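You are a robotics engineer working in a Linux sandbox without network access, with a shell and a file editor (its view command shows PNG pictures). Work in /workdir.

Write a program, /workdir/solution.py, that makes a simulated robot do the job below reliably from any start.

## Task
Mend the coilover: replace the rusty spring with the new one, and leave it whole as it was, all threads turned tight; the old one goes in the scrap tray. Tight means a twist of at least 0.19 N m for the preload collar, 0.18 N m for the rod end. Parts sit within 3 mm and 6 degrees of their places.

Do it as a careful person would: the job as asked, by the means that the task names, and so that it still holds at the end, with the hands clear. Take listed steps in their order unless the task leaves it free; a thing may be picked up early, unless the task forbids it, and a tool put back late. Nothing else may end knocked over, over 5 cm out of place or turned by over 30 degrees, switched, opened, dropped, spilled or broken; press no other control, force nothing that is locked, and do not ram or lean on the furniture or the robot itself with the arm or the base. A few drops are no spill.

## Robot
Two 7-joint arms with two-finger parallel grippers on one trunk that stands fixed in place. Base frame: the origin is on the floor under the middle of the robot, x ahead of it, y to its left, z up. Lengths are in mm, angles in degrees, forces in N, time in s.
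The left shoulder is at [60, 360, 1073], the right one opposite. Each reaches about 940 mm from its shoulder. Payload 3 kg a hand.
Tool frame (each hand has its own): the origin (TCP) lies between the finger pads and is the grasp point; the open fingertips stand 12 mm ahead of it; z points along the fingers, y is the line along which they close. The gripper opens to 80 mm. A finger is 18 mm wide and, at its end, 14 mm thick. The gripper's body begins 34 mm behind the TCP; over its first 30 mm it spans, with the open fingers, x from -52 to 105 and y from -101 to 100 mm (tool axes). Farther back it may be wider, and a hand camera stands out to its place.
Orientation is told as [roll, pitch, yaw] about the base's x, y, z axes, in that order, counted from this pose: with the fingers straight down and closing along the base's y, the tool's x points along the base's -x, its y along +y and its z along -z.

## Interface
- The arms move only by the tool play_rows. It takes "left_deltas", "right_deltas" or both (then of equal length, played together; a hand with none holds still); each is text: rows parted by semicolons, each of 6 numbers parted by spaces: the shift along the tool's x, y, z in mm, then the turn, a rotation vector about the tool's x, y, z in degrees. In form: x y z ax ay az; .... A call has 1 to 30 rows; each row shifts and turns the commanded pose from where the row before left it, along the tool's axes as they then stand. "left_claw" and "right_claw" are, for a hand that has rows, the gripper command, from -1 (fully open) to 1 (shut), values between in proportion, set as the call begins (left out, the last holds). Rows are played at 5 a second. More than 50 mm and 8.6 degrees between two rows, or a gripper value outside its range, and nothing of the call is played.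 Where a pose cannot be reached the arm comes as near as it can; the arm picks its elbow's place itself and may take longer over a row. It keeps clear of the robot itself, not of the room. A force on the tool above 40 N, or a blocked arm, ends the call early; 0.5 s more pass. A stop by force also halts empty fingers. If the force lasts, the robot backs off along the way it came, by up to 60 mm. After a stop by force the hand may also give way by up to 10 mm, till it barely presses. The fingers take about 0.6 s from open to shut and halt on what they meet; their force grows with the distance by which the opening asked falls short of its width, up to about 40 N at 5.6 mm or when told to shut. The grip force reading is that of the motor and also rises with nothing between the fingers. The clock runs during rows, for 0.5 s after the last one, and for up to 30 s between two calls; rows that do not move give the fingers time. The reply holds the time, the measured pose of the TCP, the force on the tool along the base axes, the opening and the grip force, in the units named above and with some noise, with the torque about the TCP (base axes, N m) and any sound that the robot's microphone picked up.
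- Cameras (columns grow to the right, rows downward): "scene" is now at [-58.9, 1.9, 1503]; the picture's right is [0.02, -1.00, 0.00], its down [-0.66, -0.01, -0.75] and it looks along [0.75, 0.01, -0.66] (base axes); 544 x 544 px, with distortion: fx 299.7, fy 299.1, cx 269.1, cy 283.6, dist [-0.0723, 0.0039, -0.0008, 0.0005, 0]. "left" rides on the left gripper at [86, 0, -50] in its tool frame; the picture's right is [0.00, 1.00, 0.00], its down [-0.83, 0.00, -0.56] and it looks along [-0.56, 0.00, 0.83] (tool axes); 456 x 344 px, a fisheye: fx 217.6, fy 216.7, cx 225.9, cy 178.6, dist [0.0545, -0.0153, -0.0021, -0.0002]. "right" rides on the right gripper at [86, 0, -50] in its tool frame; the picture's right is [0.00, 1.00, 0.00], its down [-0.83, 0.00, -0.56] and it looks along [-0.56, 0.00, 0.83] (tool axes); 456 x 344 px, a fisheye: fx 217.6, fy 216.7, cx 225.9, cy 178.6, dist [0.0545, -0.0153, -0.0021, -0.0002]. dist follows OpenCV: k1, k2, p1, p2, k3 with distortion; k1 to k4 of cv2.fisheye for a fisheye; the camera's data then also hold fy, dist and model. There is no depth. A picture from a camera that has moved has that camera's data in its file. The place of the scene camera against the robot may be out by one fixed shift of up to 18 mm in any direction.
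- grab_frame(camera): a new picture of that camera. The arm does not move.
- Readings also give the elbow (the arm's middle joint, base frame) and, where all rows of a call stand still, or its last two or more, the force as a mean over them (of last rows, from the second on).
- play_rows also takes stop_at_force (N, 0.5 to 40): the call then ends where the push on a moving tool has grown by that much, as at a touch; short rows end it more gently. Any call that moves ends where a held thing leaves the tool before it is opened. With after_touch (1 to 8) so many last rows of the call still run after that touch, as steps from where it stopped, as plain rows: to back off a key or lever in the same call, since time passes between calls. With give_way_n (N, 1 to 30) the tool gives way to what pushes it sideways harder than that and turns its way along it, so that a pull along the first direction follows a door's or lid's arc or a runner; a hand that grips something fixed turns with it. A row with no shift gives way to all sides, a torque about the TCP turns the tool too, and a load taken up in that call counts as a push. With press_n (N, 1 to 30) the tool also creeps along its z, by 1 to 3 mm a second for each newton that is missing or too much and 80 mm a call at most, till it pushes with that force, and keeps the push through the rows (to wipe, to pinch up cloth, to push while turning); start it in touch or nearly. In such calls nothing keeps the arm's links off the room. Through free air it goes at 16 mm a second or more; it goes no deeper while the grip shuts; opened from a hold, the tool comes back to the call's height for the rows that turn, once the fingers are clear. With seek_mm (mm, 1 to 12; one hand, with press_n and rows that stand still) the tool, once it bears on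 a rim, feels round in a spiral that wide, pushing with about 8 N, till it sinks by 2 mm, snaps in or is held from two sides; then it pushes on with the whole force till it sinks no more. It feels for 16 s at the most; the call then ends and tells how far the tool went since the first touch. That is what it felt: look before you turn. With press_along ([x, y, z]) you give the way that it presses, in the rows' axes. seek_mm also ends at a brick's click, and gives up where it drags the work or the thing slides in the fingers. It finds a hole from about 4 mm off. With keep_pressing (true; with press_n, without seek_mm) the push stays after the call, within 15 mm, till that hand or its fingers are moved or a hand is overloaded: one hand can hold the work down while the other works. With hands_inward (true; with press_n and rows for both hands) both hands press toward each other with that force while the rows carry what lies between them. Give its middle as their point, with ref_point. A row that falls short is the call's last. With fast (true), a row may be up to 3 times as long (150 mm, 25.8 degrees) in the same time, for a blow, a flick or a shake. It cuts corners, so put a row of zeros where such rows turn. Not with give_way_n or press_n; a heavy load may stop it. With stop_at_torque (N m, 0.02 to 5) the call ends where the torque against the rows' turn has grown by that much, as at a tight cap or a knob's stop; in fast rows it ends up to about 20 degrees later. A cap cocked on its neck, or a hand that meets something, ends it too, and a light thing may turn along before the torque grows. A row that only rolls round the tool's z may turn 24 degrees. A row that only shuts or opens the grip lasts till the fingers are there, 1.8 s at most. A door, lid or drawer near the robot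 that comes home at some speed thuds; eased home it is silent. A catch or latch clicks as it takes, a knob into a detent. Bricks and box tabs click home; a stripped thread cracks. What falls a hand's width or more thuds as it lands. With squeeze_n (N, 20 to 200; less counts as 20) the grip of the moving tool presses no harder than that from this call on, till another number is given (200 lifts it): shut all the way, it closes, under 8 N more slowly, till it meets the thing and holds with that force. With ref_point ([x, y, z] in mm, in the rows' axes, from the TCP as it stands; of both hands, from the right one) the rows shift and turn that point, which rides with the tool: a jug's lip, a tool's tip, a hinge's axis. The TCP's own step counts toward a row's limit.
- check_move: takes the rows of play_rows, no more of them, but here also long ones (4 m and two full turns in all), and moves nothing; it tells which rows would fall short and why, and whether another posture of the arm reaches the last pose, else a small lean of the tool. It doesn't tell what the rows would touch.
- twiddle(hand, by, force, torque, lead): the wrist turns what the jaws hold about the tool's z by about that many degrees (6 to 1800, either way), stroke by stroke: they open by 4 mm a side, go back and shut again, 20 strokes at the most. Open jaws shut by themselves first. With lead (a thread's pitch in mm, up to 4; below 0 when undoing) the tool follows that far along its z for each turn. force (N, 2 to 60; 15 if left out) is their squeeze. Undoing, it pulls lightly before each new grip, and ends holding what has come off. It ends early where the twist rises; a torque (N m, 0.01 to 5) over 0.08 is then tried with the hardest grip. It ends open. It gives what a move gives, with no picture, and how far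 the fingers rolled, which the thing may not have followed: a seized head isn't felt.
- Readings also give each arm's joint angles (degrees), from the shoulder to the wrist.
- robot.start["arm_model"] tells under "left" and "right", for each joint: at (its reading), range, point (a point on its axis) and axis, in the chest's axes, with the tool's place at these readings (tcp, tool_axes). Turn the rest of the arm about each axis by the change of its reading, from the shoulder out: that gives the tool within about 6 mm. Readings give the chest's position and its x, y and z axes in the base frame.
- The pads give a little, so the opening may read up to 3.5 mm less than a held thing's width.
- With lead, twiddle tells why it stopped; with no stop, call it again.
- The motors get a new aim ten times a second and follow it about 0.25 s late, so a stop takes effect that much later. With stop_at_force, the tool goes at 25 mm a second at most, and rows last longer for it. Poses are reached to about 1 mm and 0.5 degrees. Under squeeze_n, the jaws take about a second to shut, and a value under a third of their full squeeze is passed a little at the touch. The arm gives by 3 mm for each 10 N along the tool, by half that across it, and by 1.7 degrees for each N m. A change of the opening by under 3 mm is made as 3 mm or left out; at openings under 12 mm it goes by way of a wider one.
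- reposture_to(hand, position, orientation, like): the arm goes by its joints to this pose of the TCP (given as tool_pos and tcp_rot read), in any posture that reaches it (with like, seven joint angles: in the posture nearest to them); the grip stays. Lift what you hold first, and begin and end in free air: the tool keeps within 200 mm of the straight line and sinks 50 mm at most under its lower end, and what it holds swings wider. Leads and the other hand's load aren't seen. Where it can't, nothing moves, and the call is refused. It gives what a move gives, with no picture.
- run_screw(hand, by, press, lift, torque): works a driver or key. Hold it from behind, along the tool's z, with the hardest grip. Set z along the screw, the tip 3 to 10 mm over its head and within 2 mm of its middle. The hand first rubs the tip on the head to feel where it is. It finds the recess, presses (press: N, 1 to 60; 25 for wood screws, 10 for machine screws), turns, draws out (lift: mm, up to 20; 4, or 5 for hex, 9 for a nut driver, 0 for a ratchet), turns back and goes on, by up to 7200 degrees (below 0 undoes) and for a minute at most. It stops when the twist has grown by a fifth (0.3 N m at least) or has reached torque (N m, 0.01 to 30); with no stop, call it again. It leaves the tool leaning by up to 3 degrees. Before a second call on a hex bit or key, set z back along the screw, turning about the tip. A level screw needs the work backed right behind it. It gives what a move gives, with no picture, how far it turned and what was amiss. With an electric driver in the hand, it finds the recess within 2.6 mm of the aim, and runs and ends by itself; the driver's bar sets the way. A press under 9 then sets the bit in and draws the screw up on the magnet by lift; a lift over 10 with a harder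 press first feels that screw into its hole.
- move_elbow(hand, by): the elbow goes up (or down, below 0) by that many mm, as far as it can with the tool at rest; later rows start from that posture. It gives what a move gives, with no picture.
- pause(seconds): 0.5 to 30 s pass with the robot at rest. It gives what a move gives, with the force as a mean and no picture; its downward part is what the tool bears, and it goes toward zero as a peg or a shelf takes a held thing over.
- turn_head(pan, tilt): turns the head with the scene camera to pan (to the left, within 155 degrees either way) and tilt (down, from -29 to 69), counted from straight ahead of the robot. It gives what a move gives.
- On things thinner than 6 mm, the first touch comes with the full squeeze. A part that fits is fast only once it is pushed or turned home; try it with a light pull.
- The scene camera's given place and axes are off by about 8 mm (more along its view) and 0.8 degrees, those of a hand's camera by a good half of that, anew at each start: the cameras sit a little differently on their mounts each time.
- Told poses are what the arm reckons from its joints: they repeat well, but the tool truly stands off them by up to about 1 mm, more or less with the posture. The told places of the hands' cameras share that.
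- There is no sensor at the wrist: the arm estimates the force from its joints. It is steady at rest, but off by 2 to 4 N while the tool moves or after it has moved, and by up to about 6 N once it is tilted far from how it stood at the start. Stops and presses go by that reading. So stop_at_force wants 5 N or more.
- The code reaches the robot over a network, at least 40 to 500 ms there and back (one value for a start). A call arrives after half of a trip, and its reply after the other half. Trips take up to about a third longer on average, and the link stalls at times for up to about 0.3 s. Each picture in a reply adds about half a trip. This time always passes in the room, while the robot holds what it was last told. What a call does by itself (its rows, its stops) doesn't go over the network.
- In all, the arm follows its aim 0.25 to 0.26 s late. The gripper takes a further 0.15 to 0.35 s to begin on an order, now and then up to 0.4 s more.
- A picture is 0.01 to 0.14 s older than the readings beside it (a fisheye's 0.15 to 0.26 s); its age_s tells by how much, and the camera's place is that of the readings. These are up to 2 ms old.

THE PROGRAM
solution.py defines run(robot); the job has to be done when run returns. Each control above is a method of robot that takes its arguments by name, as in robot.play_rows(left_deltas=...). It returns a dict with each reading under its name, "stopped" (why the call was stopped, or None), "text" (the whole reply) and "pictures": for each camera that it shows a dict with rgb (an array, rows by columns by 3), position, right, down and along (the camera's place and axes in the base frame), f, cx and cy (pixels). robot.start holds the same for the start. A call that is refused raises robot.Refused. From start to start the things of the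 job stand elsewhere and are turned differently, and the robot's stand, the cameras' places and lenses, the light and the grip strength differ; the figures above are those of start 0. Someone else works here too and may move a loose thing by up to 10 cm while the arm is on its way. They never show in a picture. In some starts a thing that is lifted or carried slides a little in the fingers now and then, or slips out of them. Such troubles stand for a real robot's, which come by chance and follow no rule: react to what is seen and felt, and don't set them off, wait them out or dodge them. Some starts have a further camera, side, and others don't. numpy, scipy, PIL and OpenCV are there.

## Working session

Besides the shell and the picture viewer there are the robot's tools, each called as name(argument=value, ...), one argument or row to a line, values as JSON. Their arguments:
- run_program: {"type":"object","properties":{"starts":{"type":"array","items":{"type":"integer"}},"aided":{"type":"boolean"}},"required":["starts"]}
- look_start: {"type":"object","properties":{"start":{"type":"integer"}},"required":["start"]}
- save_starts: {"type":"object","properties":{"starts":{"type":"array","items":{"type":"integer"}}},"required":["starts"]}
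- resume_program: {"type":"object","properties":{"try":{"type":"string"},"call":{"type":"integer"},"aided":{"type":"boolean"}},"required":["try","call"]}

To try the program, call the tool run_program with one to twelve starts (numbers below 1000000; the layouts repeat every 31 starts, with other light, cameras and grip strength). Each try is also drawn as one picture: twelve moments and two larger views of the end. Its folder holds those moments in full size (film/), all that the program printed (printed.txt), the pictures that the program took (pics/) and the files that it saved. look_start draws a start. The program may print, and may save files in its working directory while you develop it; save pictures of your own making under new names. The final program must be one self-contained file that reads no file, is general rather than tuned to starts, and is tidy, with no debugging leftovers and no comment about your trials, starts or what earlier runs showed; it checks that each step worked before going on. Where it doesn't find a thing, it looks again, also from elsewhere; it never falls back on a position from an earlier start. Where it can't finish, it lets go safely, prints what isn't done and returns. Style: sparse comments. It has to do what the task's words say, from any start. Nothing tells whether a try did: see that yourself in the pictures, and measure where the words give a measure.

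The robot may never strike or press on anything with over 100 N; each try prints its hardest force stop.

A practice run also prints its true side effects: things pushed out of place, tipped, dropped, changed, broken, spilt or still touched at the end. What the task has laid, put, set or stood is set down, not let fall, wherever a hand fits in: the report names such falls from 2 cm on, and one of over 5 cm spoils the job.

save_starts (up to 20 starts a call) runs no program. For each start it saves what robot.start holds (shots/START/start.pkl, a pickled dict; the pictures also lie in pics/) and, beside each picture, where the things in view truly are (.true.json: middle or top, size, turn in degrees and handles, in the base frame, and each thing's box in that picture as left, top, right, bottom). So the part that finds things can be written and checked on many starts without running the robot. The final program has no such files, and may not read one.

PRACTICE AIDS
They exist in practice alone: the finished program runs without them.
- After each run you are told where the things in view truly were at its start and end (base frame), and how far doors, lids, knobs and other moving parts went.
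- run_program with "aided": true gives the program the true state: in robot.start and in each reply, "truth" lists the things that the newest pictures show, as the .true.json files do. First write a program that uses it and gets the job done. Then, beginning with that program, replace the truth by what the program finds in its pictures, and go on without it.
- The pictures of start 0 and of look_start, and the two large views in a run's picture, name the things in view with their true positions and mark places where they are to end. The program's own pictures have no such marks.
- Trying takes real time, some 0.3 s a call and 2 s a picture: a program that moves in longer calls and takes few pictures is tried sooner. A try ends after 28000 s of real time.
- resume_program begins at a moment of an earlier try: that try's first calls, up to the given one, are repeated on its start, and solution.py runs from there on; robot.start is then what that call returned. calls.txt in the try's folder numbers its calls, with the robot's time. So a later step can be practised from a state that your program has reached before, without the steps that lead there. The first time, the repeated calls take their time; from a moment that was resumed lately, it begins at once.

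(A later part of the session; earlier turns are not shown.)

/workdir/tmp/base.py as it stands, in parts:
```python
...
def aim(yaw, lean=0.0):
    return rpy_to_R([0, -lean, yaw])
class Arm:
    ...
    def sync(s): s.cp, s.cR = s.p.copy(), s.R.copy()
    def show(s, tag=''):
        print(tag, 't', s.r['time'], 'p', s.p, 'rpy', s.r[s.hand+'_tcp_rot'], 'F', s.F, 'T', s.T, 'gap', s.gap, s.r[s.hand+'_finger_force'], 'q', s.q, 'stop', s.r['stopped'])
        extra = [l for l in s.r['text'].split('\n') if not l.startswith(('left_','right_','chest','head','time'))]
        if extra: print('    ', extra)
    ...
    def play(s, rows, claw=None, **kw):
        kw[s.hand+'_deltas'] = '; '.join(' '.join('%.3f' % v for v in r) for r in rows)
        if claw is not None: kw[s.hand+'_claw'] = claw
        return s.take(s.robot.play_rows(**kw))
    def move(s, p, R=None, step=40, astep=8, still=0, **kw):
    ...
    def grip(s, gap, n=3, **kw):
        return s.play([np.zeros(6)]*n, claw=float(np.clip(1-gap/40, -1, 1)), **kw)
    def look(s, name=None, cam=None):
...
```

run_program(
  starts=[0],
  aided=true,
)

```text
start 0: the program ran to its end; ended at 27 s after 21 calls; force stops 0; side effects: none; picture: runs/002_start0/film.png
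truly, at the start (base frame, mm): damper middle [808.0, -130.0, 850.0], turned -90.0 degrees; spring guide middle [808.0, -130.0, 822.0], turned -89.0 degrees; bump stop middle [808.0, -130.0, 893.0], turned -90.0 degrees; spring middle [689.0, -189.0, 793.0], turned 127.0 degrees; top spring seat middle [808.0, -130.0, 929.0], turned -90.0 degrees; preload collar middle [808.0, -130.0, 810.0], turned -90.0 degrees; rod end middle [808.0, -130.0, 960.0], turned -90.0 degrees; rusty spring middle [808.0, -130.0, 872.0], turned -90.0 degrees; scrap top [822.0, 85.0, 744.0], turned -90.0 degrees
truly, at the end (base frame, mm): damper middle [808.0, -130.0, 850.0], turned -90.0 degrees; spring guide middle [808.0, -130.0, 822.0], turned -89.0 degrees; bump stop middle [808.0, -130.0, 893.0], turned -90.0 degrees; spring middle [689.0, -189.0, 793.0], turned 127.0 degrees; top spring seat middle [808.0, -130.0, 929.0], turned -90.0 degrees; preload collar middle [808.0, -130.0, 810.0], turned -90.0 degrees; rod end middle [808.0, -130.0, 960.0], turned -90.0 degrees; rusty spring middle [808.0, -130.0, 872.0], turned -90.0 degrees; scrap top [822.0, 85.0, 744.0], turned -90.0 degrees; peg board middle [793.0, -420.0, 749.0], turned -90.0 degrees; leaflet middle [1052.0, -63.0, 873.0], turned -89.0 degrees; scrap tray middle [822.0, 85.0, 760.0], turned -90.0 degrees
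0.17, -0.08, 0.08]
right_finger_gap: 80.0
right_finger_force: 0.1
right_joint angles: [8.4, 16.0, 8.6, 120.2, -7.6, 14.3, 5.9]
right_elbow: [221.9, -323.1, 1353.9]
right joints allow a turn about the tool's z of: [160.0, -250.0]
chest position: [0.2, 0.1, 1072.9]
chest axes: [[1.0, 0.0001, 0.0], [-0.0001, 1.0, 0.0], [0.0, 0.0, 1.0]]
head pan, tilt: [1.0, 41.6] []
2 t 4.5 p [ 739.9 -150.1  989.4] rpy [0.0, -29.8, 17.1] F [-3.  -2.1  4.2] T [ 0.24 -0.16  0.1 ] gap 80.0 0.0 q [9.2, 23.1, 7.9, 111.0, -8.4, 16.5, 6.0] stop None
     ["right joints allow a turn about the tool's z of: [160.0, -250.0]"]
3 t 7.2 p [ 807.5 -129.4 1010.1] rpy [0.1, 0.0, 0.1] F [-0.2  0.1  1.7] T [ 0.1   0.05 -0.02] gap 80.0 0.1 q [14.8, 53.1, 5.0, 46.1, -4.0, 80.9, 18.3] stop None
     ["right joints allow a turn about the tool's z of: [100.0, -230.0]"]
3b t 9.4 p [ 805.6 -130.5 1059. ] rpy [0.1, 0.0, 0.1] F [-0.6 -0.8  2.2] T [ 0.19 -0.09 -0.07] gap 80.0 0.1 q [15.5, 57.0, 4.8, 32.0, -3.9, 91.1, 17.9] stop None
     ["right joints allow a turn about the tool's z of: [0.0, 0.0]"]
chart t 11.9 p [ 829.8  -19.5 1050.2] rpy [-0.1, -29.9, 20.1] F [-0.4 -1.8  2.8] T [0.19 0.02 0.04] gap 80.0 0.1 q [19.3, 42.9, 7.0, 68.6, -10.2, 39.2, 9.4] stop None
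     ["right joints allow a turn about the tool's z of: [130.0, -230.0]"]
4 t 15.5 p [ 740.4 -399.8 1049.9] rpy [0.1, 0.1, 0.2] F [ 1.3 -1.5  1.2] T [0.29 0.16 0.07] gap 80.0 0.0 q [-4.1, 24.8, 0.9, 87.4, -0.3, 68.0, -3.4] stop None
     ["right joints allow a turn about the tool's z of: [130.0, -220.0]"]
5 t 18.2 p [ 740.6 -419.7  820.1] rpy [0.1, 0.1, 0.2] F [-3.  -1.8  2.3] T [ 0.29 -0.37  0.06] gap 80.0 0.0 q [-5.3, 42.2, 0.3, 94.8, -0.2, 43.1, -5.2] stop None
     ["right joints allow a turn about the tool's z of: [150.0, -230.0]"]
6 t 20.4 p [ 701.  -419.4  800.1] rpy [-0.1, -20.0, 0.3] F [-0.7 -0.9  2.5] T [0.14 0.01 0.08] gap 80.0 0.1 q [-8.7, 36.5, 3.4, 118.7, 2.0, 5.0, -8.5] stop None
     ["right joints allow a turn about the tool's z of: [170.0, -250.0]"]
7 t 23.7 p [ 780.5 -299.7  950.4] rpy [-0.1, -19.8, 70.2] F [-1.6  0.6  4.5] T [-0.16 -0.06 -0.14] gap 80.0 0.1 q [-27.8, 40.2, 36.3, 90.3, -5.2, 48.4, -66.9] stop None
     ["right joints allow a turn about the tool's z of: [200.0, -160.0]"]
8 t 25.8 p [ 790.5 -230.   860. ] rpy [-0.1, -29.7, 80.1] F [-1.2 -1.   2.9] T [ 0.07 -0.05 -0.09] gap 80.0 0.1 q [-25.6, 54.9, 40.2, 85.8, -3.8, 41.8, -78.6] stop None
     ["right joints allow a turn about the tool's z of: [220.0, -150.0]"]
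```

```bash
cd /workdir && ls runs runs/002_start0 runs/002_start0/pics; head -c 2500 runs/002_start0/printed.txt; cat runs/002_start0/calls.txt | head; cat > tmp/mont.py <<'E'
import sys
from PIL import Image
# mont.py out cols scale files...
out,cols,sc=sys.argv[1],int(sys.argv[2]),float(sys.argv[3])
ims=[Image.open(f).convert('RGB') for f in sys.argv[4:]]
ims=[i.resize((int(i.width*sc),int(i.height*sc)),Image.LANCZOS) for i in ims]
w=max(i.width for i in ims);h=max(i.height for i in ims)
W=Image.new('RGB',(w*cols,h*((len(ims)+cols-1)//cols)))
for k,i in enumerate(ims): W.paste(i,((k%cols)*w,(k//cols)*h))
W.save(out)
E
python3 tmp/mont.py tmp/a.png 3 1.3 runs/002_start0/pics/0*right.png
```

```text
runs:
002_start0

runs/002_start0:
calls.txt
film
film.png
pics
printed.txt
s1.pkl
solution.py
v1.pkl
v2.pkl
v3.pkl
v3b.pkl
v4.pkl
v5.pkl
v6.pkl
v7.pkl
v8.pkl
v9.pkl

runs/002_start0/pics:
000_left.json
000_left.png
000_right.json
000_right.png
000_scene.json
000_scene.png
002_right.json
002_right.png
004_right.json
004_right.png
007_right.json
007_right.png
009_right.json
009_right.png
011_right.json
011_right.png
014_right.json
014_right.png
017_right.json
017_right.png
019_right.json
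019_right.png
022_right.json
022_right.png
024_right.json
024_right.png
025_scene.json
025_scene.png
[{'name': 'damper', 'centre': [808.0, -130.0, 850.0], 'size': [54.0, 54.0, 196.0], 'yaw': -90.0, 'tilt': 0, 'foot_top_z': [752.0, 948.0]}, {'name': 'spring guide', 'centre': [808.0, -130.0, 822.0], 'size': [53.0, 53.0, 13.0], 'yaw': -89.0, 'tilt': 0, 'foot_top_z': [816.0, 829.0]}, {'name': 'bump stop', 'centre': [808.0, -130.0, 893.0], 'size': [28.0, 28.0, 23.0], 'yaw': -90.0, 'tilt': 0, 'foot_top_z': [882.0, 905.0]}, {'name': 'spring', 'centre': [689.0, -189.0, 793.0], 'size': [56.0, 56.0, 109.0], 'yaw': 127.0, 'tilt': 0, 'foot_top_z': [739.0, 848.0]}, {'name': 'top spring seat', 'centre': [808.0, -130.0, 929.0], 'size': [53.0, 53.0, 19.0], 'yaw': -90.0, 'tilt': 0, 'foot_top_z': [920.0, 939.0]}, {'name': 'preload collar', 'centre': [808.0, -130.0, 810.0], 'size': [54.0, 54.0, 12.0], 'yaw': -90.0, 'tilt': 0, 'foot_top_z': [804.0, 816.0]}, {'name': 'rod end', 'centre': [808.0, -130.0, 960.0], 'size': [26.0, 16.0, 43.0], 'yaw': -90.0, 'tilt': 0, 'foot_top_z': [939.0, 982.0]}, {'name': 'rusty spring', 'centre': [808.0, -130.0, 872.0], 'size': [56.0, 56.0, 109.0], 'yaw': -90.0, 'tilt': 0, 'foot_top_z': [818.0, 927.0]}, {'name': 'scrap', 'top': [822.0, 85.0, 744.0], 'size': [164.0, 114.0], 'yaw': -90.0}]
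1 t 2.7 p [ 700.  -159.8  999.4] rpy [0.0, -29.8, 17.1] F [-2.2 -1.6  2.6] T [ 0.17 -0.08  0.08] gap 80.0 0.1 q [8.4, 16.0, 8.6, 120.2, -7.6, 14.3, 5.9] stop None
     ["right joints allow a turn about the tool's z of: [160.0, -250.0]"]
time: 2.7
left_tool_pos: [595.8, 173.1, 1188.5]
left_tcp_rot: [0.0, 0.0, -0.1]
left_contact_force: [-2.0, -0.4, 0.5]
left_mean force: [-1.43, -0.65, 0.72]
left_ft_torque: [0.07, -0.32, -0.05]
left_finger_gap: 80.0
left_finger_force: 0.1
left_joint angles: [14.1, 0.8, 5.2, 100.3, -0.1, 78.9, 19.2]
left_elbow: [141.8, 331.9, 1388.1]
right_tool_pos: [700.0, -159.8, 999.4]
right_tcp_rot: [0.0, -29.8, 17.1]
right_contact_force: [-2.2, -1.6, 2.6]
right_mean force: [-1.25, -1.11, 2.66]
right_ft_torque: [0.17, -0.08, 0.08]
right_finger_gap: 80.0
right_finger_force: 0.1
right_joint angles: [8.4, 16.0, 8.6, 120.2, -7.6, 14.3, 5.9]
right_elbow: [221.9, -323.1, 1353.9]
right joints allow a turn about the tool's z of: [160.0, -250.0]
chest position: [0.2, 0.1, 1072.9]
chest axes: [[1.0, 0.0001, 0.0], [-0.0001, 1.0, 0.0], [0.0, 0.0, 1.0]]
head pan, tilt: [1.0, 41.6] []
2 t 4.5 p [ 739.9 -150.1  989.4] rpy [0.0, -29.8, 17.1] F [-3.  -2.1  4.2] T [ 0.24 -0.16  0.1 ] gap 80.0 0.0 q [9.2, 23.1, 7.9, 111.0, -8.4, 16.5, 6.0] stop None
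     ["right 1 2.7 s play_rows
2 2.9 s grab_frame
3 4.5 s play_rows
4 4.8 s grab_frame
5 7.2 s play_rows
6 7.4 s grab_frame
7 9.4 s play_rows
8 9.7 s grab_frame
9 11.9 s play_rows
10 12.2 s grab_frame
```

View /workdir/tmp/a.png

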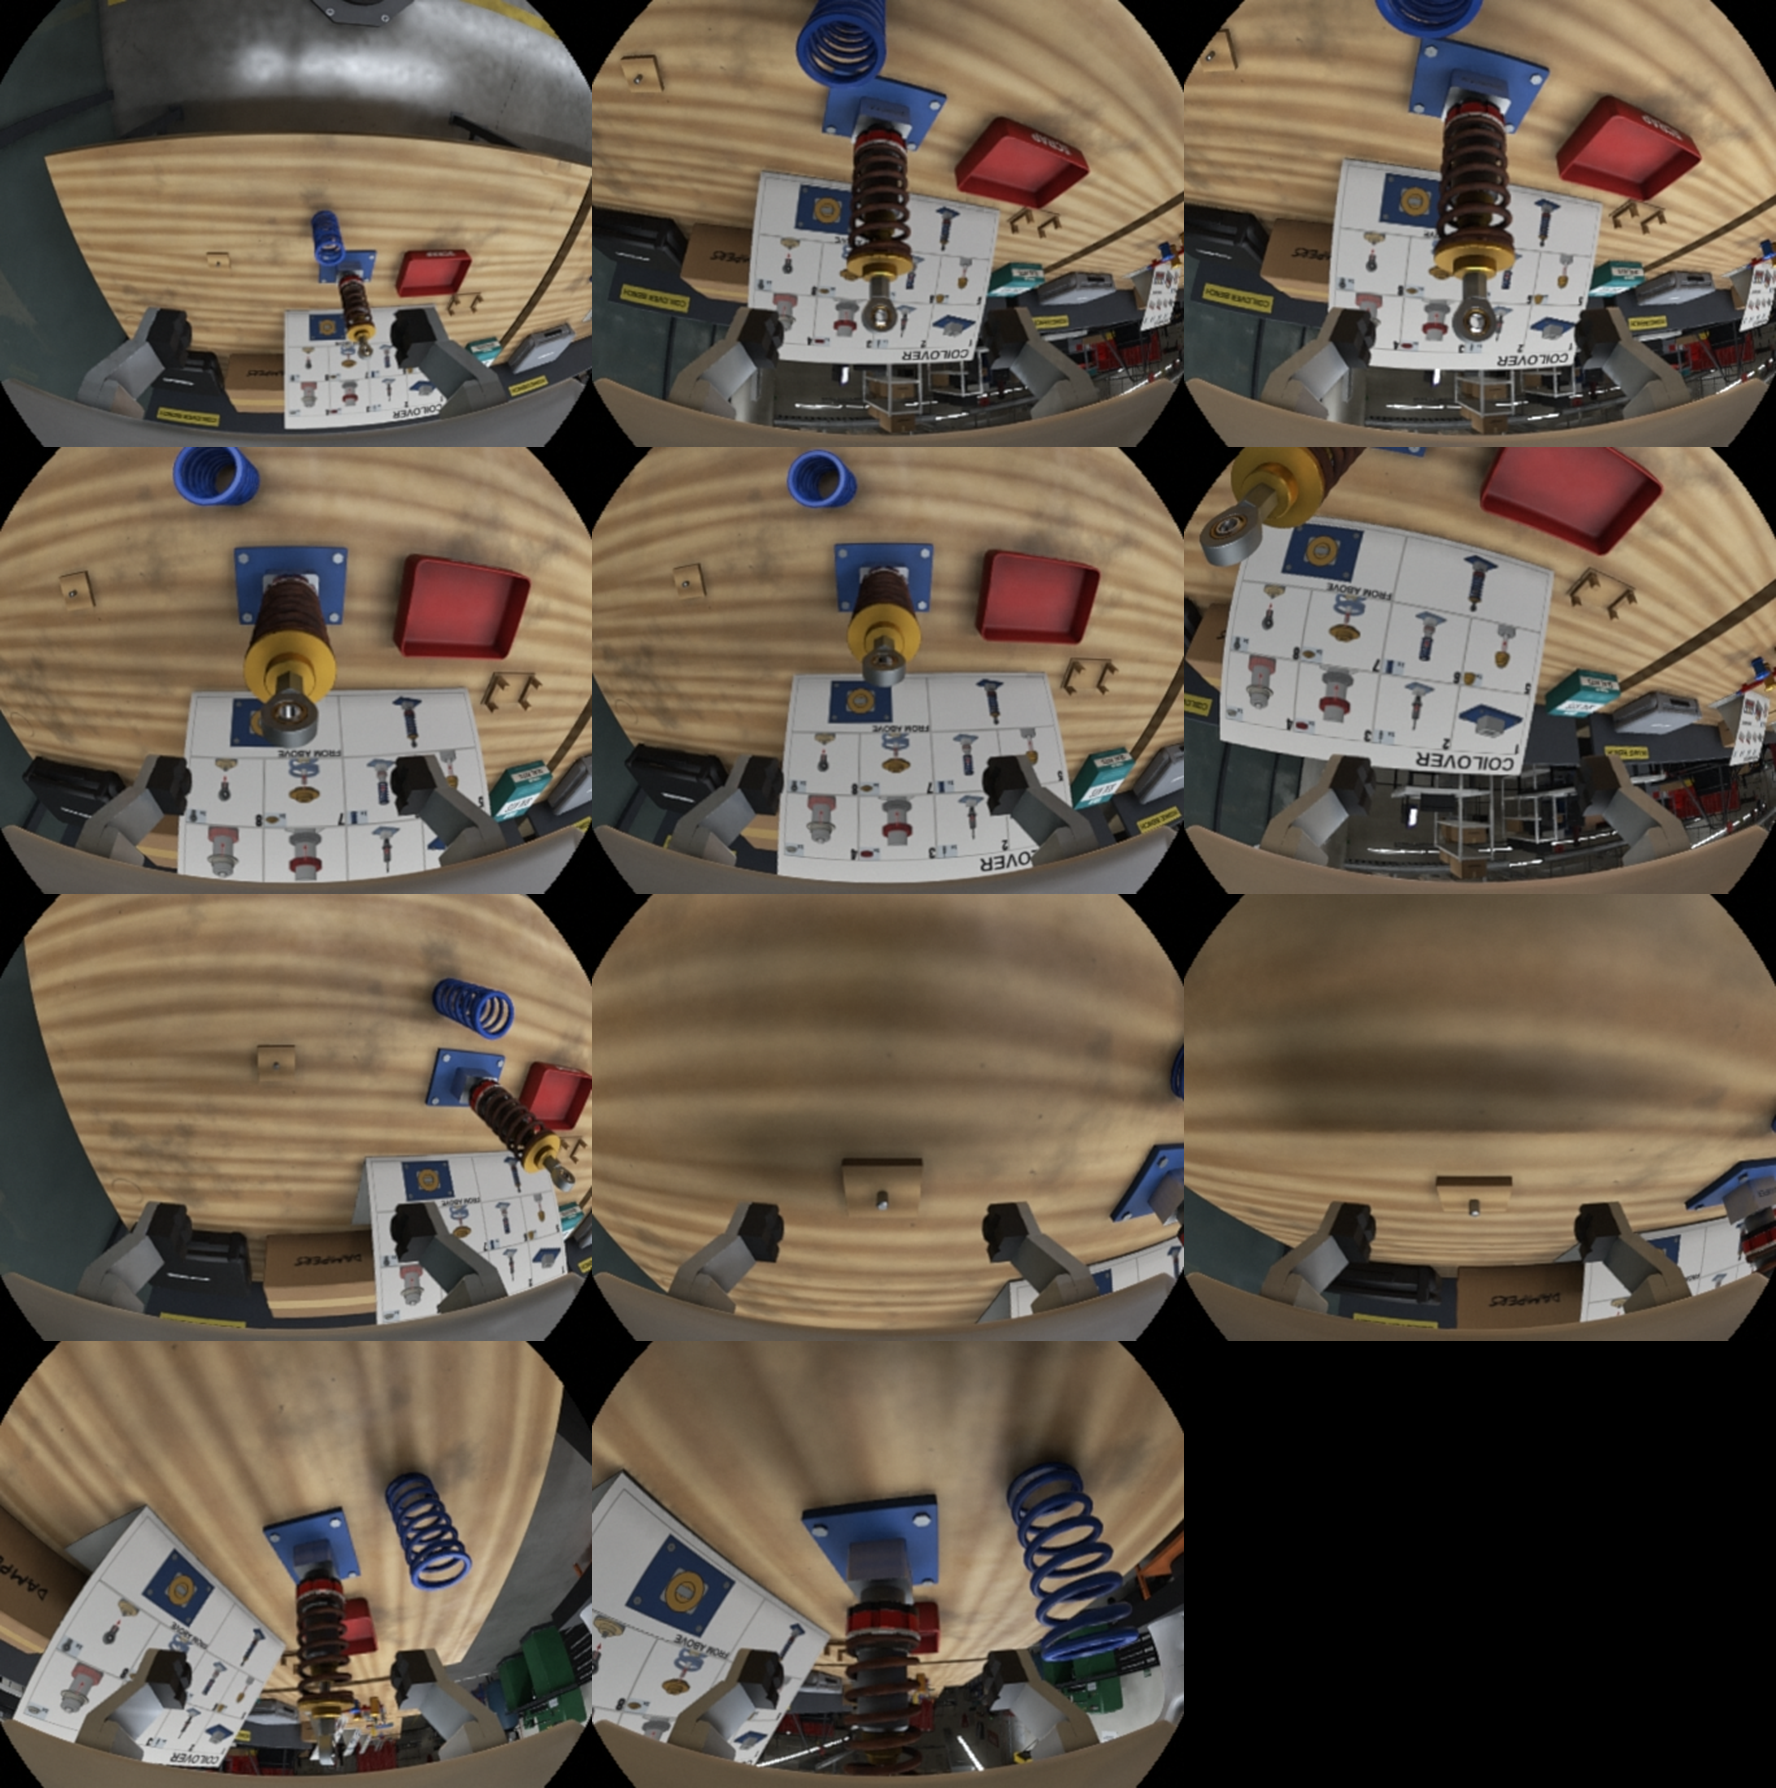

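```bash
cd /workdir && python3 -c "
from PIL import Image
import pickle
d='runs/002_start0/pics/'
c=[('004',(170,150,290,280)),('007',(160,120,280,250)),('011',(0,0,120,130)),('017',(165,160,285,290)),('024',(160,160,280,290)),('022',(180,210,300,340))]
W=Image.new('RGB',(3*480,2*520))
for k,(n,b) in enumerate(c):
    W.paste(Image.open(d+n+'_right.png').crop(b).resize((480,520),Image.BICUBIC).rotate(180),((k%3)*480,(k//3)*520))
W.save('tmp/a.png')
for t in pickle.load(open('runs/002_start0/v5.pkl','rb'))['truth']: print(t)
"
```

```text
{'name': 'damper', 'centre': [808.0, -130.0, 850.0], 'size': [54.0, 54.0, 196.0], 'yaw': -90.0, 'tilt': 0, 'foot_top_z': [752.0, 948.0]}
{'name': 'spring guide', 'centre': [808.0, -130.0, 822.0], 'size': [53.0, 53.0, 13.0], 'yaw': -89.0, 'tilt': 0, 'foot_top_z': [816.0, 829.0]}
{'name': 'bump stop', 'centre': [808.0, -130.0, 893.0], 'size': [28.0, 28.0, 23.0], 'yaw': -90.0, 'tilt': 0, 'foot_top_z': [882.0, 905.0]}
{'name': 'spring', 'centre': [689.0, -189.0, 793.0], 'size': [56.0, 56.0, 109.0], 'yaw': 127.0, 'tilt': 0, 'foot_top_z': [739.0, 848.0]}
{'name': 'top spring seat', 'centre': [808.0, -130.0, 929.0], 'size': [53.0, 53.0, 19.0], 'yaw': -90.0, 'tilt': 0, 'foot_top_z': [920.0, 939.0]}
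{'name': 'preload collar', 'centre': [808.0, -130.0, 810.0], 'size': [54.0, 54.0, 12.0], 'yaw': -90.0, 'tilt': 0, 'foot_top_z': [804.0, 816.0]}
{'name': 'rod end', 'centre': [808.0, -130.0, 960.0], 'size': [26.0, 16.0, 43.0], 'yaw': -90.0, 'tilt': 0, 'foot_top_z': [939.0, 982.0]}
{'name': 'rusty spring', 'centre': [808.0, -130.0, 872.0], 'size': [56.0, 56.0, 109.0], 'yaw': -90.0, 'tilt': 0, 'foot_top_z': [818.0, 927.0]}
{'name': 'scrap', 'top': [822.0, 85.0, 744.0], 'size': [164.0, 114.0], 'yaw': -90.0}
{'name': 'peg board', 'centre': [793.0, -420.0, 749.0], 'size': [50.0, 50.0, 19.0], 'yaw': -90.0, 'tilt': 0, 'foot_top_z': [740.0, 759.0]}
```

View /workdir/tmp/a.png

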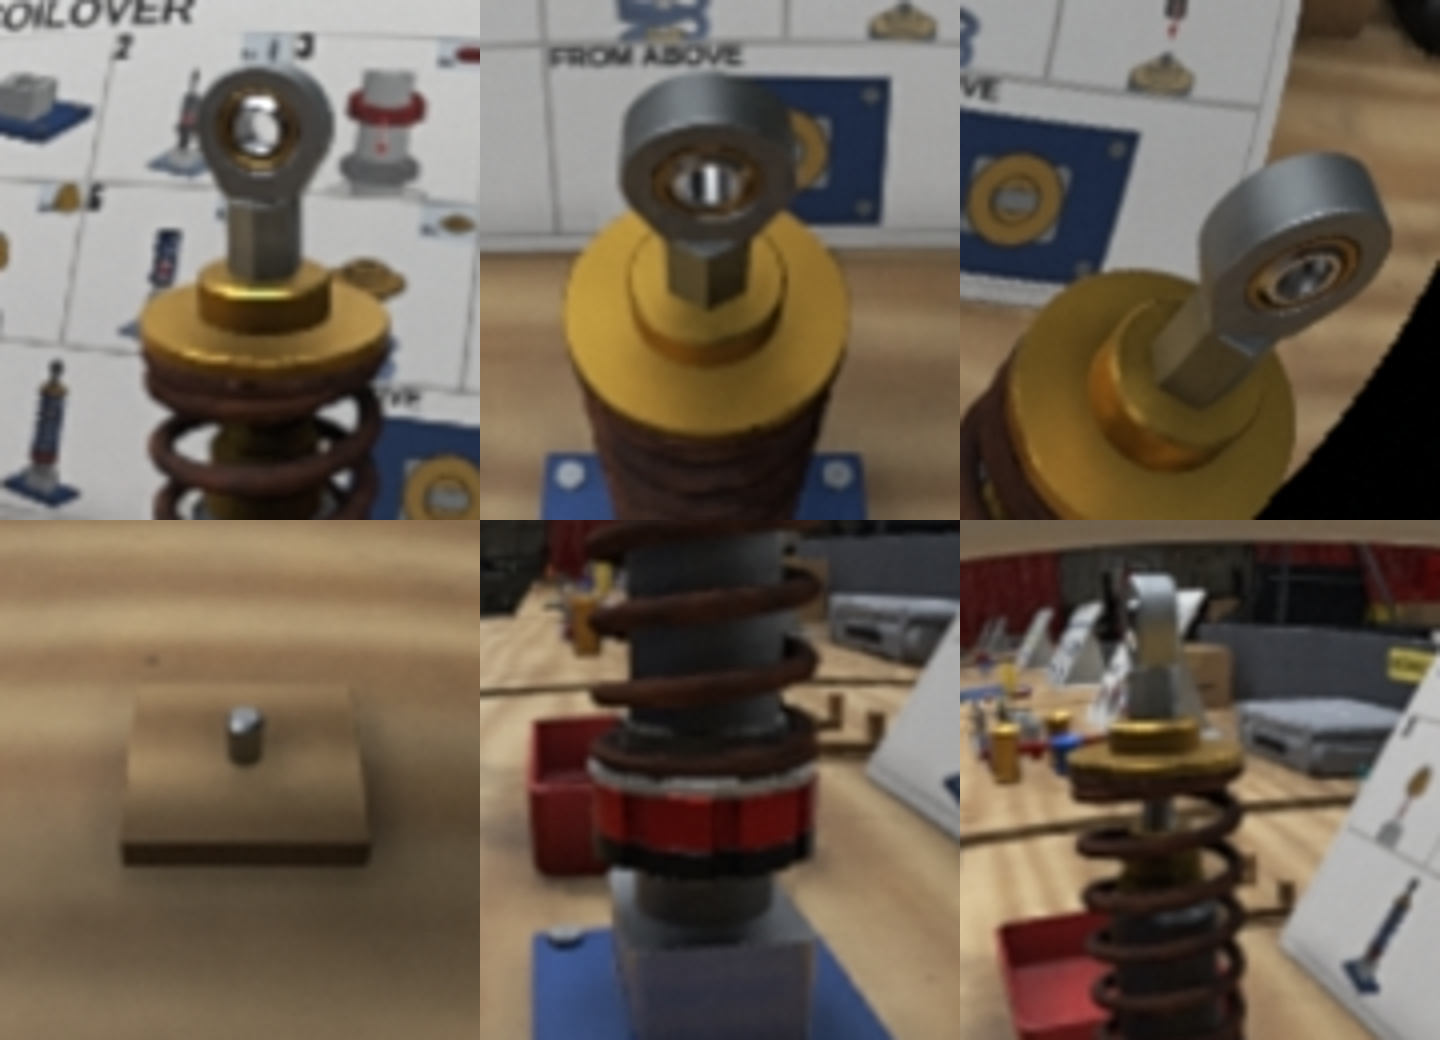

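```bash
cd /workdir && cat >> tmp/base.py <<'E'
    def tr(s, *names, cam=None):
        s.look(cam=cam)
        for n in names:
            t = s.truth.get(n)
            print('    TRUE', n, t and (t['centre'], t['yaw'], t['tilt'], t['foot_top_z']))
    def mean(s, n=3):
        r = s.play([np.zeros(6)]*n); return np.array(r[s.hand+'_mean force'])
    def spin(s, deg, dz=0.0, per=20, still=0, **kw):
        n = int(np.ceil(abs(deg)/per))
        r = s.play([np.array([0,0,-dz/n,0,0,-deg/n])]*n + [np.zeros(6)]*still, **kw)
        if r['stopped']: s.sync()
        else:
            s.cp = s.cp - s.cR[:,2]*dz; s.cR = s.cR @ Rot.from_euler('z', -deg, degrees=True).as_matrix()
        return r
E
sed -i "s/print(tag, 't', s.r\['time'\], 'p', s.p, 'rpy', s.r\[s.hand+'_tcp_rot'\], 'F', s.F,/print(tag, 't', s.r['time'], 'p', s.p, 'rpy', s.r[s.hand+'_tcp_rot'], 'F', s.r.get(s.hand+'_mean force', s.F),/; s/('left_','right_','chest','head','time')/('left_','right_','chest','head','time','right joints')/" tmp/base.py
cat tmp/base.py > solution.py; cat >> solution.py <<'E'
def run(robot):
    a = Arm(robot, 'right')
    a.move([808,-130,1020], aim(0,0), still=2); a.show('above')
    a.move([808,-130,969], aim(0,0), step=15, still=3, claw=-0.1); a.show('at0'); a.tr('rod end')
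    a.grip(0, n=8, squeeze_n=20); a.show('gripped rim'); a.mean(); a.show('   '); a.tr('rod end','damper')
    a.grip(44); a.mean(); a.show('open')
    a.spin(-90, still=3); a.show('at-90')
    a.grip(0, n=8, squeeze_n=40); a.show('gripped'); a.mean(); a.show('   '); a.tr('rod end','damper')
    for k in range(6):
        a.spin(3, per=1, still=2); a.show('turn')
    a.tr('rod end','damper','top spring seat')
    a.spin(162, dz=0.6, still=3); a.show('turn'); a.tr('rod end','damper','top spring seat')
    for k in range(4):
        a.grip(44); a.spin(-180, still=3); a.show('back')
        a.grip(0, n=6); a.mean(); a.show('gripped')
        a.spin(180, dz=0.6, still=3); a.show('turn'); a.tr('rod end','damper','top spring seat')
    a.grip(44)
E
```

```text
(no output)
```

run_program(
  starts=[0],
  aided=true,
)

```text
start 0: the program ran to its end; ended at 89 s after 46 calls; force stops 0; side effects: none; picture: runs/003_start0/film.png
truly, at the start (base frame, mm): damper middle [808.0, -130.0, 850.0], turned -90.0 degrees; spring guide middle [808.0, -130.0, 822.0], turned -89.0 degrees; bump stop middle [808.0, -130.0, 893.0], turned -90.0 degrees; spring middle [689.0, -189.0, 793.0], turned 127.0 degrees; top spring seat middle [808.0, -130.0, 929.0], turned -90.0 degrees; preload collar middle [808.0, -130.0, 810.0], turned -90.0 degrees; rod end middle [808.0, -130.0, 960.0], turned -90.0 degrees; rusty spring middle [808.0, -130.0, 872.0], turned -90.0 degrees; scrap top [822.0, 85.0, 744.0], turned -90.0 degrees
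truly, at the end (base frame, mm): damper middle [808.0, -130.0, 850.0], turned -88.0 degrees; bump stop middle [808.0, -130.0, 893.0], turned -87.0 degrees; spring middle [689.0, -189.0, 793.0], turned 127.0 degrees; top spring seat middle [808.0, -130.0, 929.0], turned -87.0 degrees; preload collar middle [808.0, -130.0, 810.0], turned -88.0 degrees; rod end middle [808.0, -130.0, 963.0], turned 90.0 degrees; rusty spring middle [808.0, -130.0, 872.0], turned -87.0 degrees; scrap top [822.0, 85.0, 744.0], turned -90.0 degrees; leaflet middle [1052.0, -63.0, 873.0], turned -89.0 degrees; scrap tray middle [822.0, 85.0, 760.0], turned -90.0 degrees; peg board middle [793.0, -420.0, 749.0], turned -90.0 degrees
.86] T [ 0.05 -0.07  0.06] gap 11.1 40.3 q [6.4, 54.9, 21.3, 51.5, -18.1, 76.2, -66.5] stop None
    TRUE rod end ([808.0, -129.0, 962.0], -90.0, 0, [940.0, 983.0])
    TRUE damper ([808.0, -130.0, 850.0], -87.0, 0, [752.0, 948.0])
    TRUE top spring seat ([808.0, -129.0, 930.0], -87.0, 0, [920.0, 939.0])
back t 52.9 p [ 807.9 -129.6  969.9] rpy [-0.1, -0.1, -90.0] F [-0.94, 0.05, 0.78] T [ 0.   -0.16 -0.04] gap 43.9 0.1 q [20.0, 53.5, -5.5, 51.4, 4.5, 75.4, 105.5] stop None
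gripped t 57.0 p [ 807.9 -129.5  969.9] rpy [0.0, -0.1, -89.9] F [-1.67, 0.05, 0.49] T [-0.02 -0.18 -0.05] gap 11.1 40.0 q [20.0, 53.5, -5.5, 51.5, 4.5, 75.3, 105.5] stop None
turn t 60.9 p [ 807.9 -129.4  970.8] rpy [-0.2, 0.2, 90.1] F [-0.54, -2.05, 0.54] T [ 0.03 -0.09  0.01] gap 11.1 39.6 q [7.4, 54.5, 19.3, 51.5, -16.4, 76.0, -67.2] stop None
    TRUE rod end ([808.0, -129.0, 962.0], 90.0, 0, [941.0, 984.0])
    TRUE damper ([808.0, -130.0, 850.0], -88.0, 0, [752.0, 948.0])
    TRUE top spring seat ([808.0, -129.0, 930.0], -87.0, 0, [920.0, 939.0])
back t 66.9 p [ 808.8 -129.8  971.3] rpy [0.2, 0.0, -90.0] F [0.31, -0.26, 1.02] T [ 0.13  0.03 -0.07] gap 43.9 0.0 q [20.9, 53.3, -7.3, 51.7, 5.9, 75.1, 104.9] stop None
gripped t 70.8 p [ 808.4 -129.7  971.2] rpy [0.2, 0.0, -89.9] F [-0.74, 0.77, 1.44] T [ 0.07  0.02 -0.05] gap 11.1 39.7 q [20.9, 53.3, -7.3, 51.8, 5.9, 75.1, 104.9] stop None
turn t 74.1 p [ 808.1 -130.   971.7] rpy [-0.1, 0.0, 90.2] F [-0.74, -1.15, 0.68] T [ 0.2  -0.09  0.05] gap 11.1 40.0 q [6.7, 54.7, 20.6, 51.4, -17.3, 76.3, -67.0] stop None
    TRUE rod end ([808.0, -130.0, 963.0], -90.0, 0, [941.0, 984.0])
    TRUE damper ([808.0, -130.0, 850.0], -87.0, 0, [752.0, 948.0])
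    TRUE top spring seat ([808.0, -130.0, 929.0], -87.0, 0, [920.0, 939.0])
back t 79.4 p [ 808.8 -130.1  972.2] rpy [0.1, 0.0, -89.9] F [0.11, -0.05, 1.68] T [ 0.17  0.09 -0.1 ] gap 43.9 0.2 q [20.2, 53.3, -6.1, 51.4, 5.1, 75.3, 105.1] stop None
gripped t 83.1 p [ 808.6 -130.   972.1] rpy [0.0, 0.0, -89.9] F [0.2, 0.41, 1.98] T [ 0.15  0.16 -0.07] gap 11.1 39.1 q [20.2, 53.4, -6.1, 51.4, 5.1, 75.4, 105.1] stop None
turn t 86.3 p [ 808.1 -130.   972.9] rpy [-0.1, 0.0, 90.2] F [-0.42, -1.35, 1.32] T [ 0.28 -0.08 -0.04] gap 11.1 39.8 q [7.6, 54.4, 18.8, 51.4, -15.7, 76.2, -67.6] stop None
    TRUE rod end ([808.0, -130.0, 963.0], 90.0, 0, [942.0, 985.0])
    TRUE damper ([808.0, -130.0, 850.0], -88.0, 0, [752.0, 948.0])
    TRUE top spring seat ([808.0, -130.0, 929.0], -87.0, 0, [920.0, 939.0])
```

```bash
cd /workdir && cat $(ls -d runs/* | tail -1)/printed.txt
```

```text
above t 3.2 p [ 808.1 -129.4 1019.6] rpy [0.0, -0.1, 0.1] F [0.84, -0.88, 1.84] T [-0.02  0.14  0.  ] gap 80.0 0.1 q [13.4, 53.8, 8.4, 43.8, -6.8, 82.7, 19.2] stop None
at0 t 5.4 p [ 808.3 -129.6  968.4] rpy [0.0, -0.1, 0.0] F [-0.68, -0.9, 0.83] T [ 0.13 -0.06  0.04] gap 43.9 0.1 q [12.9, 53.4, 8.2, 52.0, -6.8, 74.9, 19.5] stop None
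    TRUE rod end ([808.0, -130.0, 960.0], -90.0, 0, [939.0, 982.0])
gripped rim t 9.2 p [ 808.4 -129.8  968.4] rpy [0.1, -0.1, 0.0] F [-0.78, -0.93, 0.71] T [ 0.16 -0.05  0.03] gap 25.1 18.8 q [12.8, 53.4, 8.3, 52.1, -6.8, 74.8, 19.5] stop None
    t 10.6 p [ 808.4 -129.8  968.4] rpy [0.1, -0.1, 0.0] F [-0.82, -0.99, 0.7] T [ 0.16 -0.06  0.04] gap 25.1 18.8 q [12.8, 53.4, 8.3, 52.1, -6.8, 74.8, 19.5] stop None
    TRUE rod end ([808.0, -130.0, 960.0], -90.0, 0, [939.0, 982.0])
    TRUE damper ([808.0, -130.0, 850.0], -90.0, 0, [752.0, 948.0])
open t 13.9 p [ 808.4 -129.8  968.4] rpy [0.1, -0.1, 0.0] F [-0.74, -0.57, 0.68] T [ 0.12 -0.05  0.04] gap 44.1 0.0 q [12.8, 53.4, 8.3, 52.1, -6.8, 74.8, 19.5] stop None
at-90 t 16.2 p [ 808.6 -129.3  968.6] rpy [-0.3, 0.0, -89.9] F [-0.45, -0.97, 0.55] T [ 0.1  -0.02 -0.08] gap 44.1 0.1 q [19.8, 53.8, -5.3, 50.9, 4.5, 75.6, 105.5] stop None
gripped t 18.9 p [ 808.6 -129.4  968.5] rpy [-0.2, 0.0, -89.9] F [0.01, -0.78, 0.24] T [ 0.14  0.01 -0.08] gap 11.1 40.0 q [19.8, 53.8, -5.3, 51.0, 4.5, 75.5, 105.4] stop None
    t 20.3 p [ 808.6 -129.4  968.5] rpy [-0.2, 0.0, -89.9] F [0.1, -0.93, 0.31] T [ 0.13  0.03 -0.07] gap 11.1 40.2 q [19.8, 53.8, -5.3, 51.0, 4.5, 75.5, 105.4] stop None
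    TRUE rod end ([808.0, -130.0, 960.0], -90.0, 0, [939.0, 982.0])
    TRUE damper ([808.0, -130.0, 850.0], -90.0, 0, [752.0, 948.0])
turn t 22.5 p [ 808.5 -129.7  968.5] rpy [-0.2, 0.0, -87.0] F [-1.77, -1.32, 1.89] T [ 0.23 -0.06 -0.05] gap 11.1 39.9 q [19.6, 53.6, -4.9, 51.3, 4.1, 75.4, 102.7] stop None
turn t 24.2 p [ 808.4 -129.7  968.5] rpy [-0.1, 0.0, -84.5] F [-1.49, -1.12, 2.36] T [ 0.21 -0.04 -0.34] gap 11.1 40.2 q [19.4, 53.5, -4.5, 51.6, 3.8, 75.2, 100.2] stop None
turn t 26.0 p [ 808.3 -129.7  968.5] rpy [0.0, 0.0, -81.3] F [-1.86, -1.18, 0.97] T [ 0.26 -0.09 -0.34] gap 11.1 39.8 q [19.2, 53.3, -4.1, 51.8, 3.4, 75.0, 97.2] stop None
turn t 27.7 p [ 808.2 -129.7  968.6] rpy [0.0, 0.0, -78.4] F [-1.3, 0.35, 0.74] T [ 0.08 -0.05 -0.35] gap 11.1 40.5 q [19.0, 53.2, -3.7, 51.9, 3.1, 74.9, 94.4] stop None
turn t 29.5 p [ 808.2 -129.7  968.6] rpy [0.0, 0.0, -75.3] F [-1.21, -0.27, 2.03] T [ 0.17 -0.01 -0.24] gap 11.1 40.1 q [18.8, 53.2, -3.3, 52.1, 2.7, 74.8, 91.5] stop None
turn t 31.2 p [ 808.1 -129.7  968.6] rpy [0.1, 0.0, -72.4] F [-0.4, -0.44, 3.09] T [ 0.13 -0.01 -0.21] gap 11.1 39.8 q [18.6, 53.1, -2.8, 52.1, 2.4, 74.7, 88.7] stop None
    TRUE rod end ([808.0, -131.0, 960.0], -72.0, 0, [939.0, 982.0])
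    TRUE damper ([808.0, -131.0, 850.0], -87.0, 0, [752.0, 948.0])
    TRUE top spring seat ([808.0, -130.0, 929.0], -87.0, 0, [920.0, 939.0])
turn t 34.9 p [ 807.9 -129.8  969.5] rpy [-0.2, 0.2, 89.8] F [-0.51, -1.66, 1.17] T [0.05 0.03 0.  ] gap 11.1 40.2 q [7.2, 54.5, 19.4, 51.8, -16.5, 75.8, -66.8] stop None
    TRUE rod end ([808.0, -129.0, 961.0], 90.0, 0, [939.0, 982.0])
    TRUE damper ([808.0, -130.0, 850.0], -87.0, 0, [752.0, 948.0])
    TRUE top spring seat ([808.0, -130.0, 929.0], -87.0, 0, [920.0, 939.0])
back t 40.2 p [ 808.5 -129.2  968.8] rpy [-0.1, -0.1, -90.0] F [-0.27, -1.18, 1.71] T [ 0.13 -0.08  0.  ] gap 43.9 0.1 q [20.8, 53.7, -7.1, 51.3, 5.9, 75.4, 105.0] stop None
gripped t 44.2 p [ 808.5 -129.1  969. ] rpy [0.0, -0.1, -89.9] F [-0.79, -1.11, 1.32] T [ 0.12 -0.04  0.01] gap 11.1 40.1 q [20.8, 53.7, -7.1, 51.3, 5.9, 75.4, 105.0] stop None
turn t 47.5 p [ 807.9 -129.8  969.8] rpy [-0.1, 0.2, 90.0] F [0.04, -2.34, 1.86] T [ 0.05 -0.07  0.06] gap 11.1 40.3 q [6.4, 54.9, 21.3, 51.5, -18.1, 76.2, -66.5] stop None
    TRUE rod end ([808.0, -129.0, 962.0], -90.0, 0, [940.0, 983.0])
    TRUE damper ([808.0, -130.0, 850.0], -87.0, 0, [752.0, 948.0])
    TRUE top spring seat ([808.0, -129.0, 930.0], -87.0, 0, [920.0, 939.0])
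back t 52.9 p [ 807.9 -129.6  969.9] rpy [-0.1, -0.1, -90.0] F [-0.94, 0.05, 0.78] T [ 0.   -0.16 -0.04] gap 43.9 0.1 q [20.0, 53.5, -5.5, 51.4, 4.5, 75.4, 105.5] stop None
gripped t 57.0 p [ 807.9 -129.5  969.9] rpy [0.0, -0.1, -89.9] F [-1.67, 0.05, 0.49] T [-0.02 -0.18 -0.05] gap 11.1 40.0 q [20.0, 53.5, -5.5, 51.5, 4.5, 75.3, 105.5] stop None
turn t 60.9 p [ 807.9 -129.4  970.8] rpy [-0.2, 0.2, 90.1] F [-0.54, -2.05, 0.54] T [ 0.03 -0.09  0.01] gap 11.1 39.6 q [7.4, 54.5, 19.3, 51.5, -16.4, 76.0, -67.2] stop None
    TRUE rod end ([808.0, -129.0, 962.0], 90.0, 0, [941.0, 984.0])
    TRUE damper ([808.0, -130.0, 850.0], -88.0, 0, [752.0, 948.0])
    TRUE top spring seat ([808.0, -129.0, 930.0], -87.0, 0, [920.0, 939.0])
back t 66.9 p [ 808.8 -129.8  971.3] rpy [0.2, 0.0, -90.0] F [0.31, -0.26, 1.02] T [ 0.13  0.03 -0.07] gap 43.9 0.0 q [20.9, 53.3, -7.3, 51.7, 5.9, 75.1, 104.9] stop None
gripped t 70.8 p [ 808.4 -129.7  971.2] rpy [0.2, 0.0, -89.9] F [-0.74, 0.77, 1.44] T [ 0.07  0.02 -0.05] gap 11.1 39.7 q [20.9, 53.3, -7.3, 51.8, 5.9, 75.1, 104.9] stop None
turn t 74.1 p [ 808.1 -130.   971.7] rpy [-0.1, 0.0, 90.2] F [-0.74, -1.15, 0.68] T [ 0.2  -0.09  0.05] gap 11.1 40.0 q [6.7, 54.7, 20.6, 51.4, -17.3, 76.3, -67.0] stop None
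    TRUE rod end ([808.0, -130.0, 963.0], -90.0, 0, [941.0, 984.0])
    TRUE damper ([808.0, -130.0, 850.0], -87.0, 0, [752.0, 948.0])
    TRUE top spring seat ([808.0, -130.0, 929.0], -87.0, 0, [920.0, 939.0])
back t 79.4 p [ 808.8 -130.1  972.2] rpy [0.1, 0.0, -89.9] F [0.11, -0.05, 1.68] T [ 0.17  0.09 -0.1 ] gap 43.9 0.2 q [20.2, 53.3, -6.1, 51.4, 5.1, 75.3, 105.1] stop None
gripped t 83.1 p [ 808.6 -130.   972.1] rpy [0.0, 0.0, -89.9] F [0.2, 0.41, 1.98] T [ 0.15  0.16 -0.07] gap 11.1 39.1 q [20.2, 53.4, -6.1, 51.4, 5.1, 75.4, 105.1] stop None
turn t 86.3 p [ 808.1 -130.   972.9] rpy [-0.1, 0.0, 90.2] F [-0.42, -1.35, 1.32] T [ 0.28 -0.08 -0.04] gap 11.1 39.8 q [7.6, 54.4, 18.8, 51.4, -15.7, 76.2, -67.6] stop None
    TRUE rod end ([808.0, -130.0, 963.0], 90.0, 0, [942.0, 985.0])
    TRUE damper ([808.0, -130.0, 850.0], -88.0, 0, [752.0, 948.0])
    TRUE top spring seat ([808.0, -130.0, 929.0], -87.0, 0, [920.0, 939.0])
```

```bash
cd /workdir && sed -i "s/, 'q', s.q, 'stop'/, 'stop'/" tmp/base.py && cat tmp/base.py > solution.py; cat >> solution.py <<'E'
def run(robot):
    a = Arm(robot, 'right')
    a.move([808,-130,973], aim(90,0), still=2)
    for k in range(16):
        a.grip(44); a.spin(-180)
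        a.grip(0, n=6, squeeze_n=40)
        a.spin(180, dz=0.625, still=3); a.show('turn')
        p = a.cp.copy()
        a.move(p+[0,0,2.5], step=1, still=3); a.show('pull'); a.tr('rod end','damper')
        t = a.truth
        if t['damper']['foot_top_z'][0] < 752.5 and a.F[2] > -2.5:
            a.move(p+[0,0,5], step=1, still=3); a.show('pull'); a.tr('rod end','damper')
            if a.truth['damper']['foot_top_z'][0] < 752.5 and a.F[2] > -2.5:
                break
        a.move(p, step=1, still=1)
    a.move(p+[0,0,30], step=3, still=3); a.show('off'); a.tr('rod end','damper')
E
```

```text
(no output)
```

resume_program(
  try="runs/003_start0",
  call=46,
  aided=true,
)

```text
start 0: the program ran to its end; ended at 209 s after 62 calls; force stops 0; side effects: co end is still touched; picture: runs/004_start0/film.png
truly, at the start (base frame, mm): damper middle [808.0, -130.0, 850.0], turned -90.0 degrees; spring guide middle [808.0, -130.0, 822.0], turned -89.0 degrees; bump stop middle [808.0, -130.0, 893.0], turned -90.0 degrees; spring middle [689.0, -189.0, 793.0], turned 127.0 degrees; top spring seat middle [808.0, -130.0, 929.0], turned -90.0 degrees; preload collar middle [808.0, -130.0, 810.0], turned -90.0 degrees; rod end middle [808.0, -130.0, 960.0], turned -90.0 degrees; rusty spring middle [808.0, -130.0, 872.0], turned -90.0 degrees; scrap top [822.0, 85.0, 744.0], turned -90.0 degrees
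truly, at the end (base frame, mm): damper middle [808.0, -130.0, 850.0], turned -87.0 degrees; bump stop middle [808.0, -130.0, 894.0], turned -87.0 degrees; spring middle [689.0, -189.0, 793.0], turned 127.0 degrees; top spring seat middle [808.0, -130.0, 929.0], turned -87.0 degrees; preload collar middle [808.0, -130.0, 810.0], turned -87.0 degrees; rod end middle [808.0, -130.0, 998.0], turned 90.0 degrees; rusty spring middle [808.0, -130.0, 872.0], turned -87.0 degrees; scrap top [822.0, 85.0, 744.0], turned -90.0 degrees; leaflet middle [1052.0, -63.0, 873.0], turned -89.0 degrees; scrap tray middle [822.0, 85.0, 760.0], turned -90.0 degrees; peg board middle [793.0, -420.0, 749.0], turned -90.0 degrees
50.0], -87.0, 0, [752.0, 948.0])
turn t 144.3 p [ 808.5 -129.8  976.2] rpy [0.0, 0.2, 89.9] F [-0.89, -2.28, 1.94] T [ 0.32 -0.06 -0.03] gap 11.1 39.8 stop None
pull t 146.3 p [ 808.6 -129.8  976.2] rpy [0.0, 0.2, 89.8] F [-0.64, -2.16, -3.03] T [ 0.33 -0.07 -0.07] gap 11.1 40.2 stop None
    TRUE rod end ([808.0, -130.0, 966.0], 90.0, 0, [944.0, 987.0])
    TRUE damper ([808.0, -130.0, 850.0], -87.0, 0, [752.0, 948.0])
turn t 158.3 p [ 808.3 -129.6  977.3] rpy [-0.1, 0.0, 89.7] F [0.0, -1.09, 1.3] T [0.18 0.07 0.07] gap 11.1 40.3 stop None
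pull t 160.3 p [ 808.4 -129.5  977.3] rpy [0.0, 0.0, 89.7] F [0.06, -0.85, -3.36] T [0.2  0.07 0.04] gap 11.1 39.6 stop None
    TRUE rod end ([808.0, -130.0, 967.0], -90.0, 0, [945.0, 988.0])
    TRUE damper ([808.0, -130.0, 850.0], -87.0, 0, [752.0, 948.0])
turn t 172.5 p [ 808.2 -129.9  978. ] rpy [-0.1, 0.1, 89.7] F [-0.7, -0.21, 1.29] T [ 0.13  0.05 -0.06] gap 11.1 39.8 stop None
pull t 174.4 p [ 808.4 -129.9  978. ] rpy [-0.1, 0.1, 89.7] F [-0.72, -0.3, -4.02] T [ 0.11  0.05 -0.08] gap 11.1 40.3 stop None
    TRUE rod end ([808.0, -130.0, 967.0], 90.0, 0, [946.0, 989.0])
    TRUE damper ([808.0, -130.0, 850.0], -87.0, 0, [752.0, 948.0])
turn t 186.3 p [ 808.  -129.5  978.7] rpy [-0.1, 0.0, 89.8] F [0.15, -1.36, 2.04] T [-0.05 -0.11 -0.05] gap 11.1 39.9 stop None
pull t 188.3 p [ 808.2 -129.6  978.7] rpy [0.0, -0.1, 89.7] F [-0.35, -1.4, -2.86] T [ 0.02 -0.06 -0.07] gap 11.1 40.4 stop None
    TRUE rod end ([808.0, -130.0, 968.0], -90.0, 0, [946.0, 989.0])
    TRUE damper ([808.0, -130.0, 850.0], -87.0, 0, [752.0, 948.0])
turn t 200.6 p [ 808.1 -129.2  979.5] rpy [0.2, 0.0, 89.9] F [0.21, 0.03, 1.28] T [ 0.05  0.06 -0.16] gap 11.1 39.8 stop None
pull t 202.5 p [ 807.9 -129.1  981.9] rpy [0.2, 0.0, 89.9] F [0.04, 0.01, 0.38] T [ 0.06 -0.03 -0.14] gap 11.1 40.0 stop None
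    TRUE rod end ([808.0, -130.0, 970.0], 90.0, 0, [949.0, 992.0])
    TRUE damper ([808.0, -130.0, 850.0], -87.0, 0, [752.0, 948.0])
pull t 204.8 p [ 808.3 -129.2  984.5] rpy [0.3, 0.0, 89.9] F [-0.93, -0.85, 1.73] T [ 0.2  -0.16 -0.04] gap 11.1 39.6 stop None
    TRUE rod end ([808.0, -130.0, 973.0], 90.0, 0, [951.0, 994.0])
    TRUE damper ([808.0, -130.0, 850.0], -87.0, 0, [752.0, 948.0])
off t 208.3 p [ 808.1 -129.6 1010. ] rpy [0.2, 0.0, 89.9] F [-0.83, -0.96, 0.01] T [ 0.14 -0.02  0.04] gap 11.1 39.8 stop None
    TRUE rod end ([808.0, -130.0, 998.0], 90.0, 0, [977.0, 1020.0])
    TRUE damper ([808.0, -130.0, 850.0], -87.0, 0, [752.0, 948.0])
```

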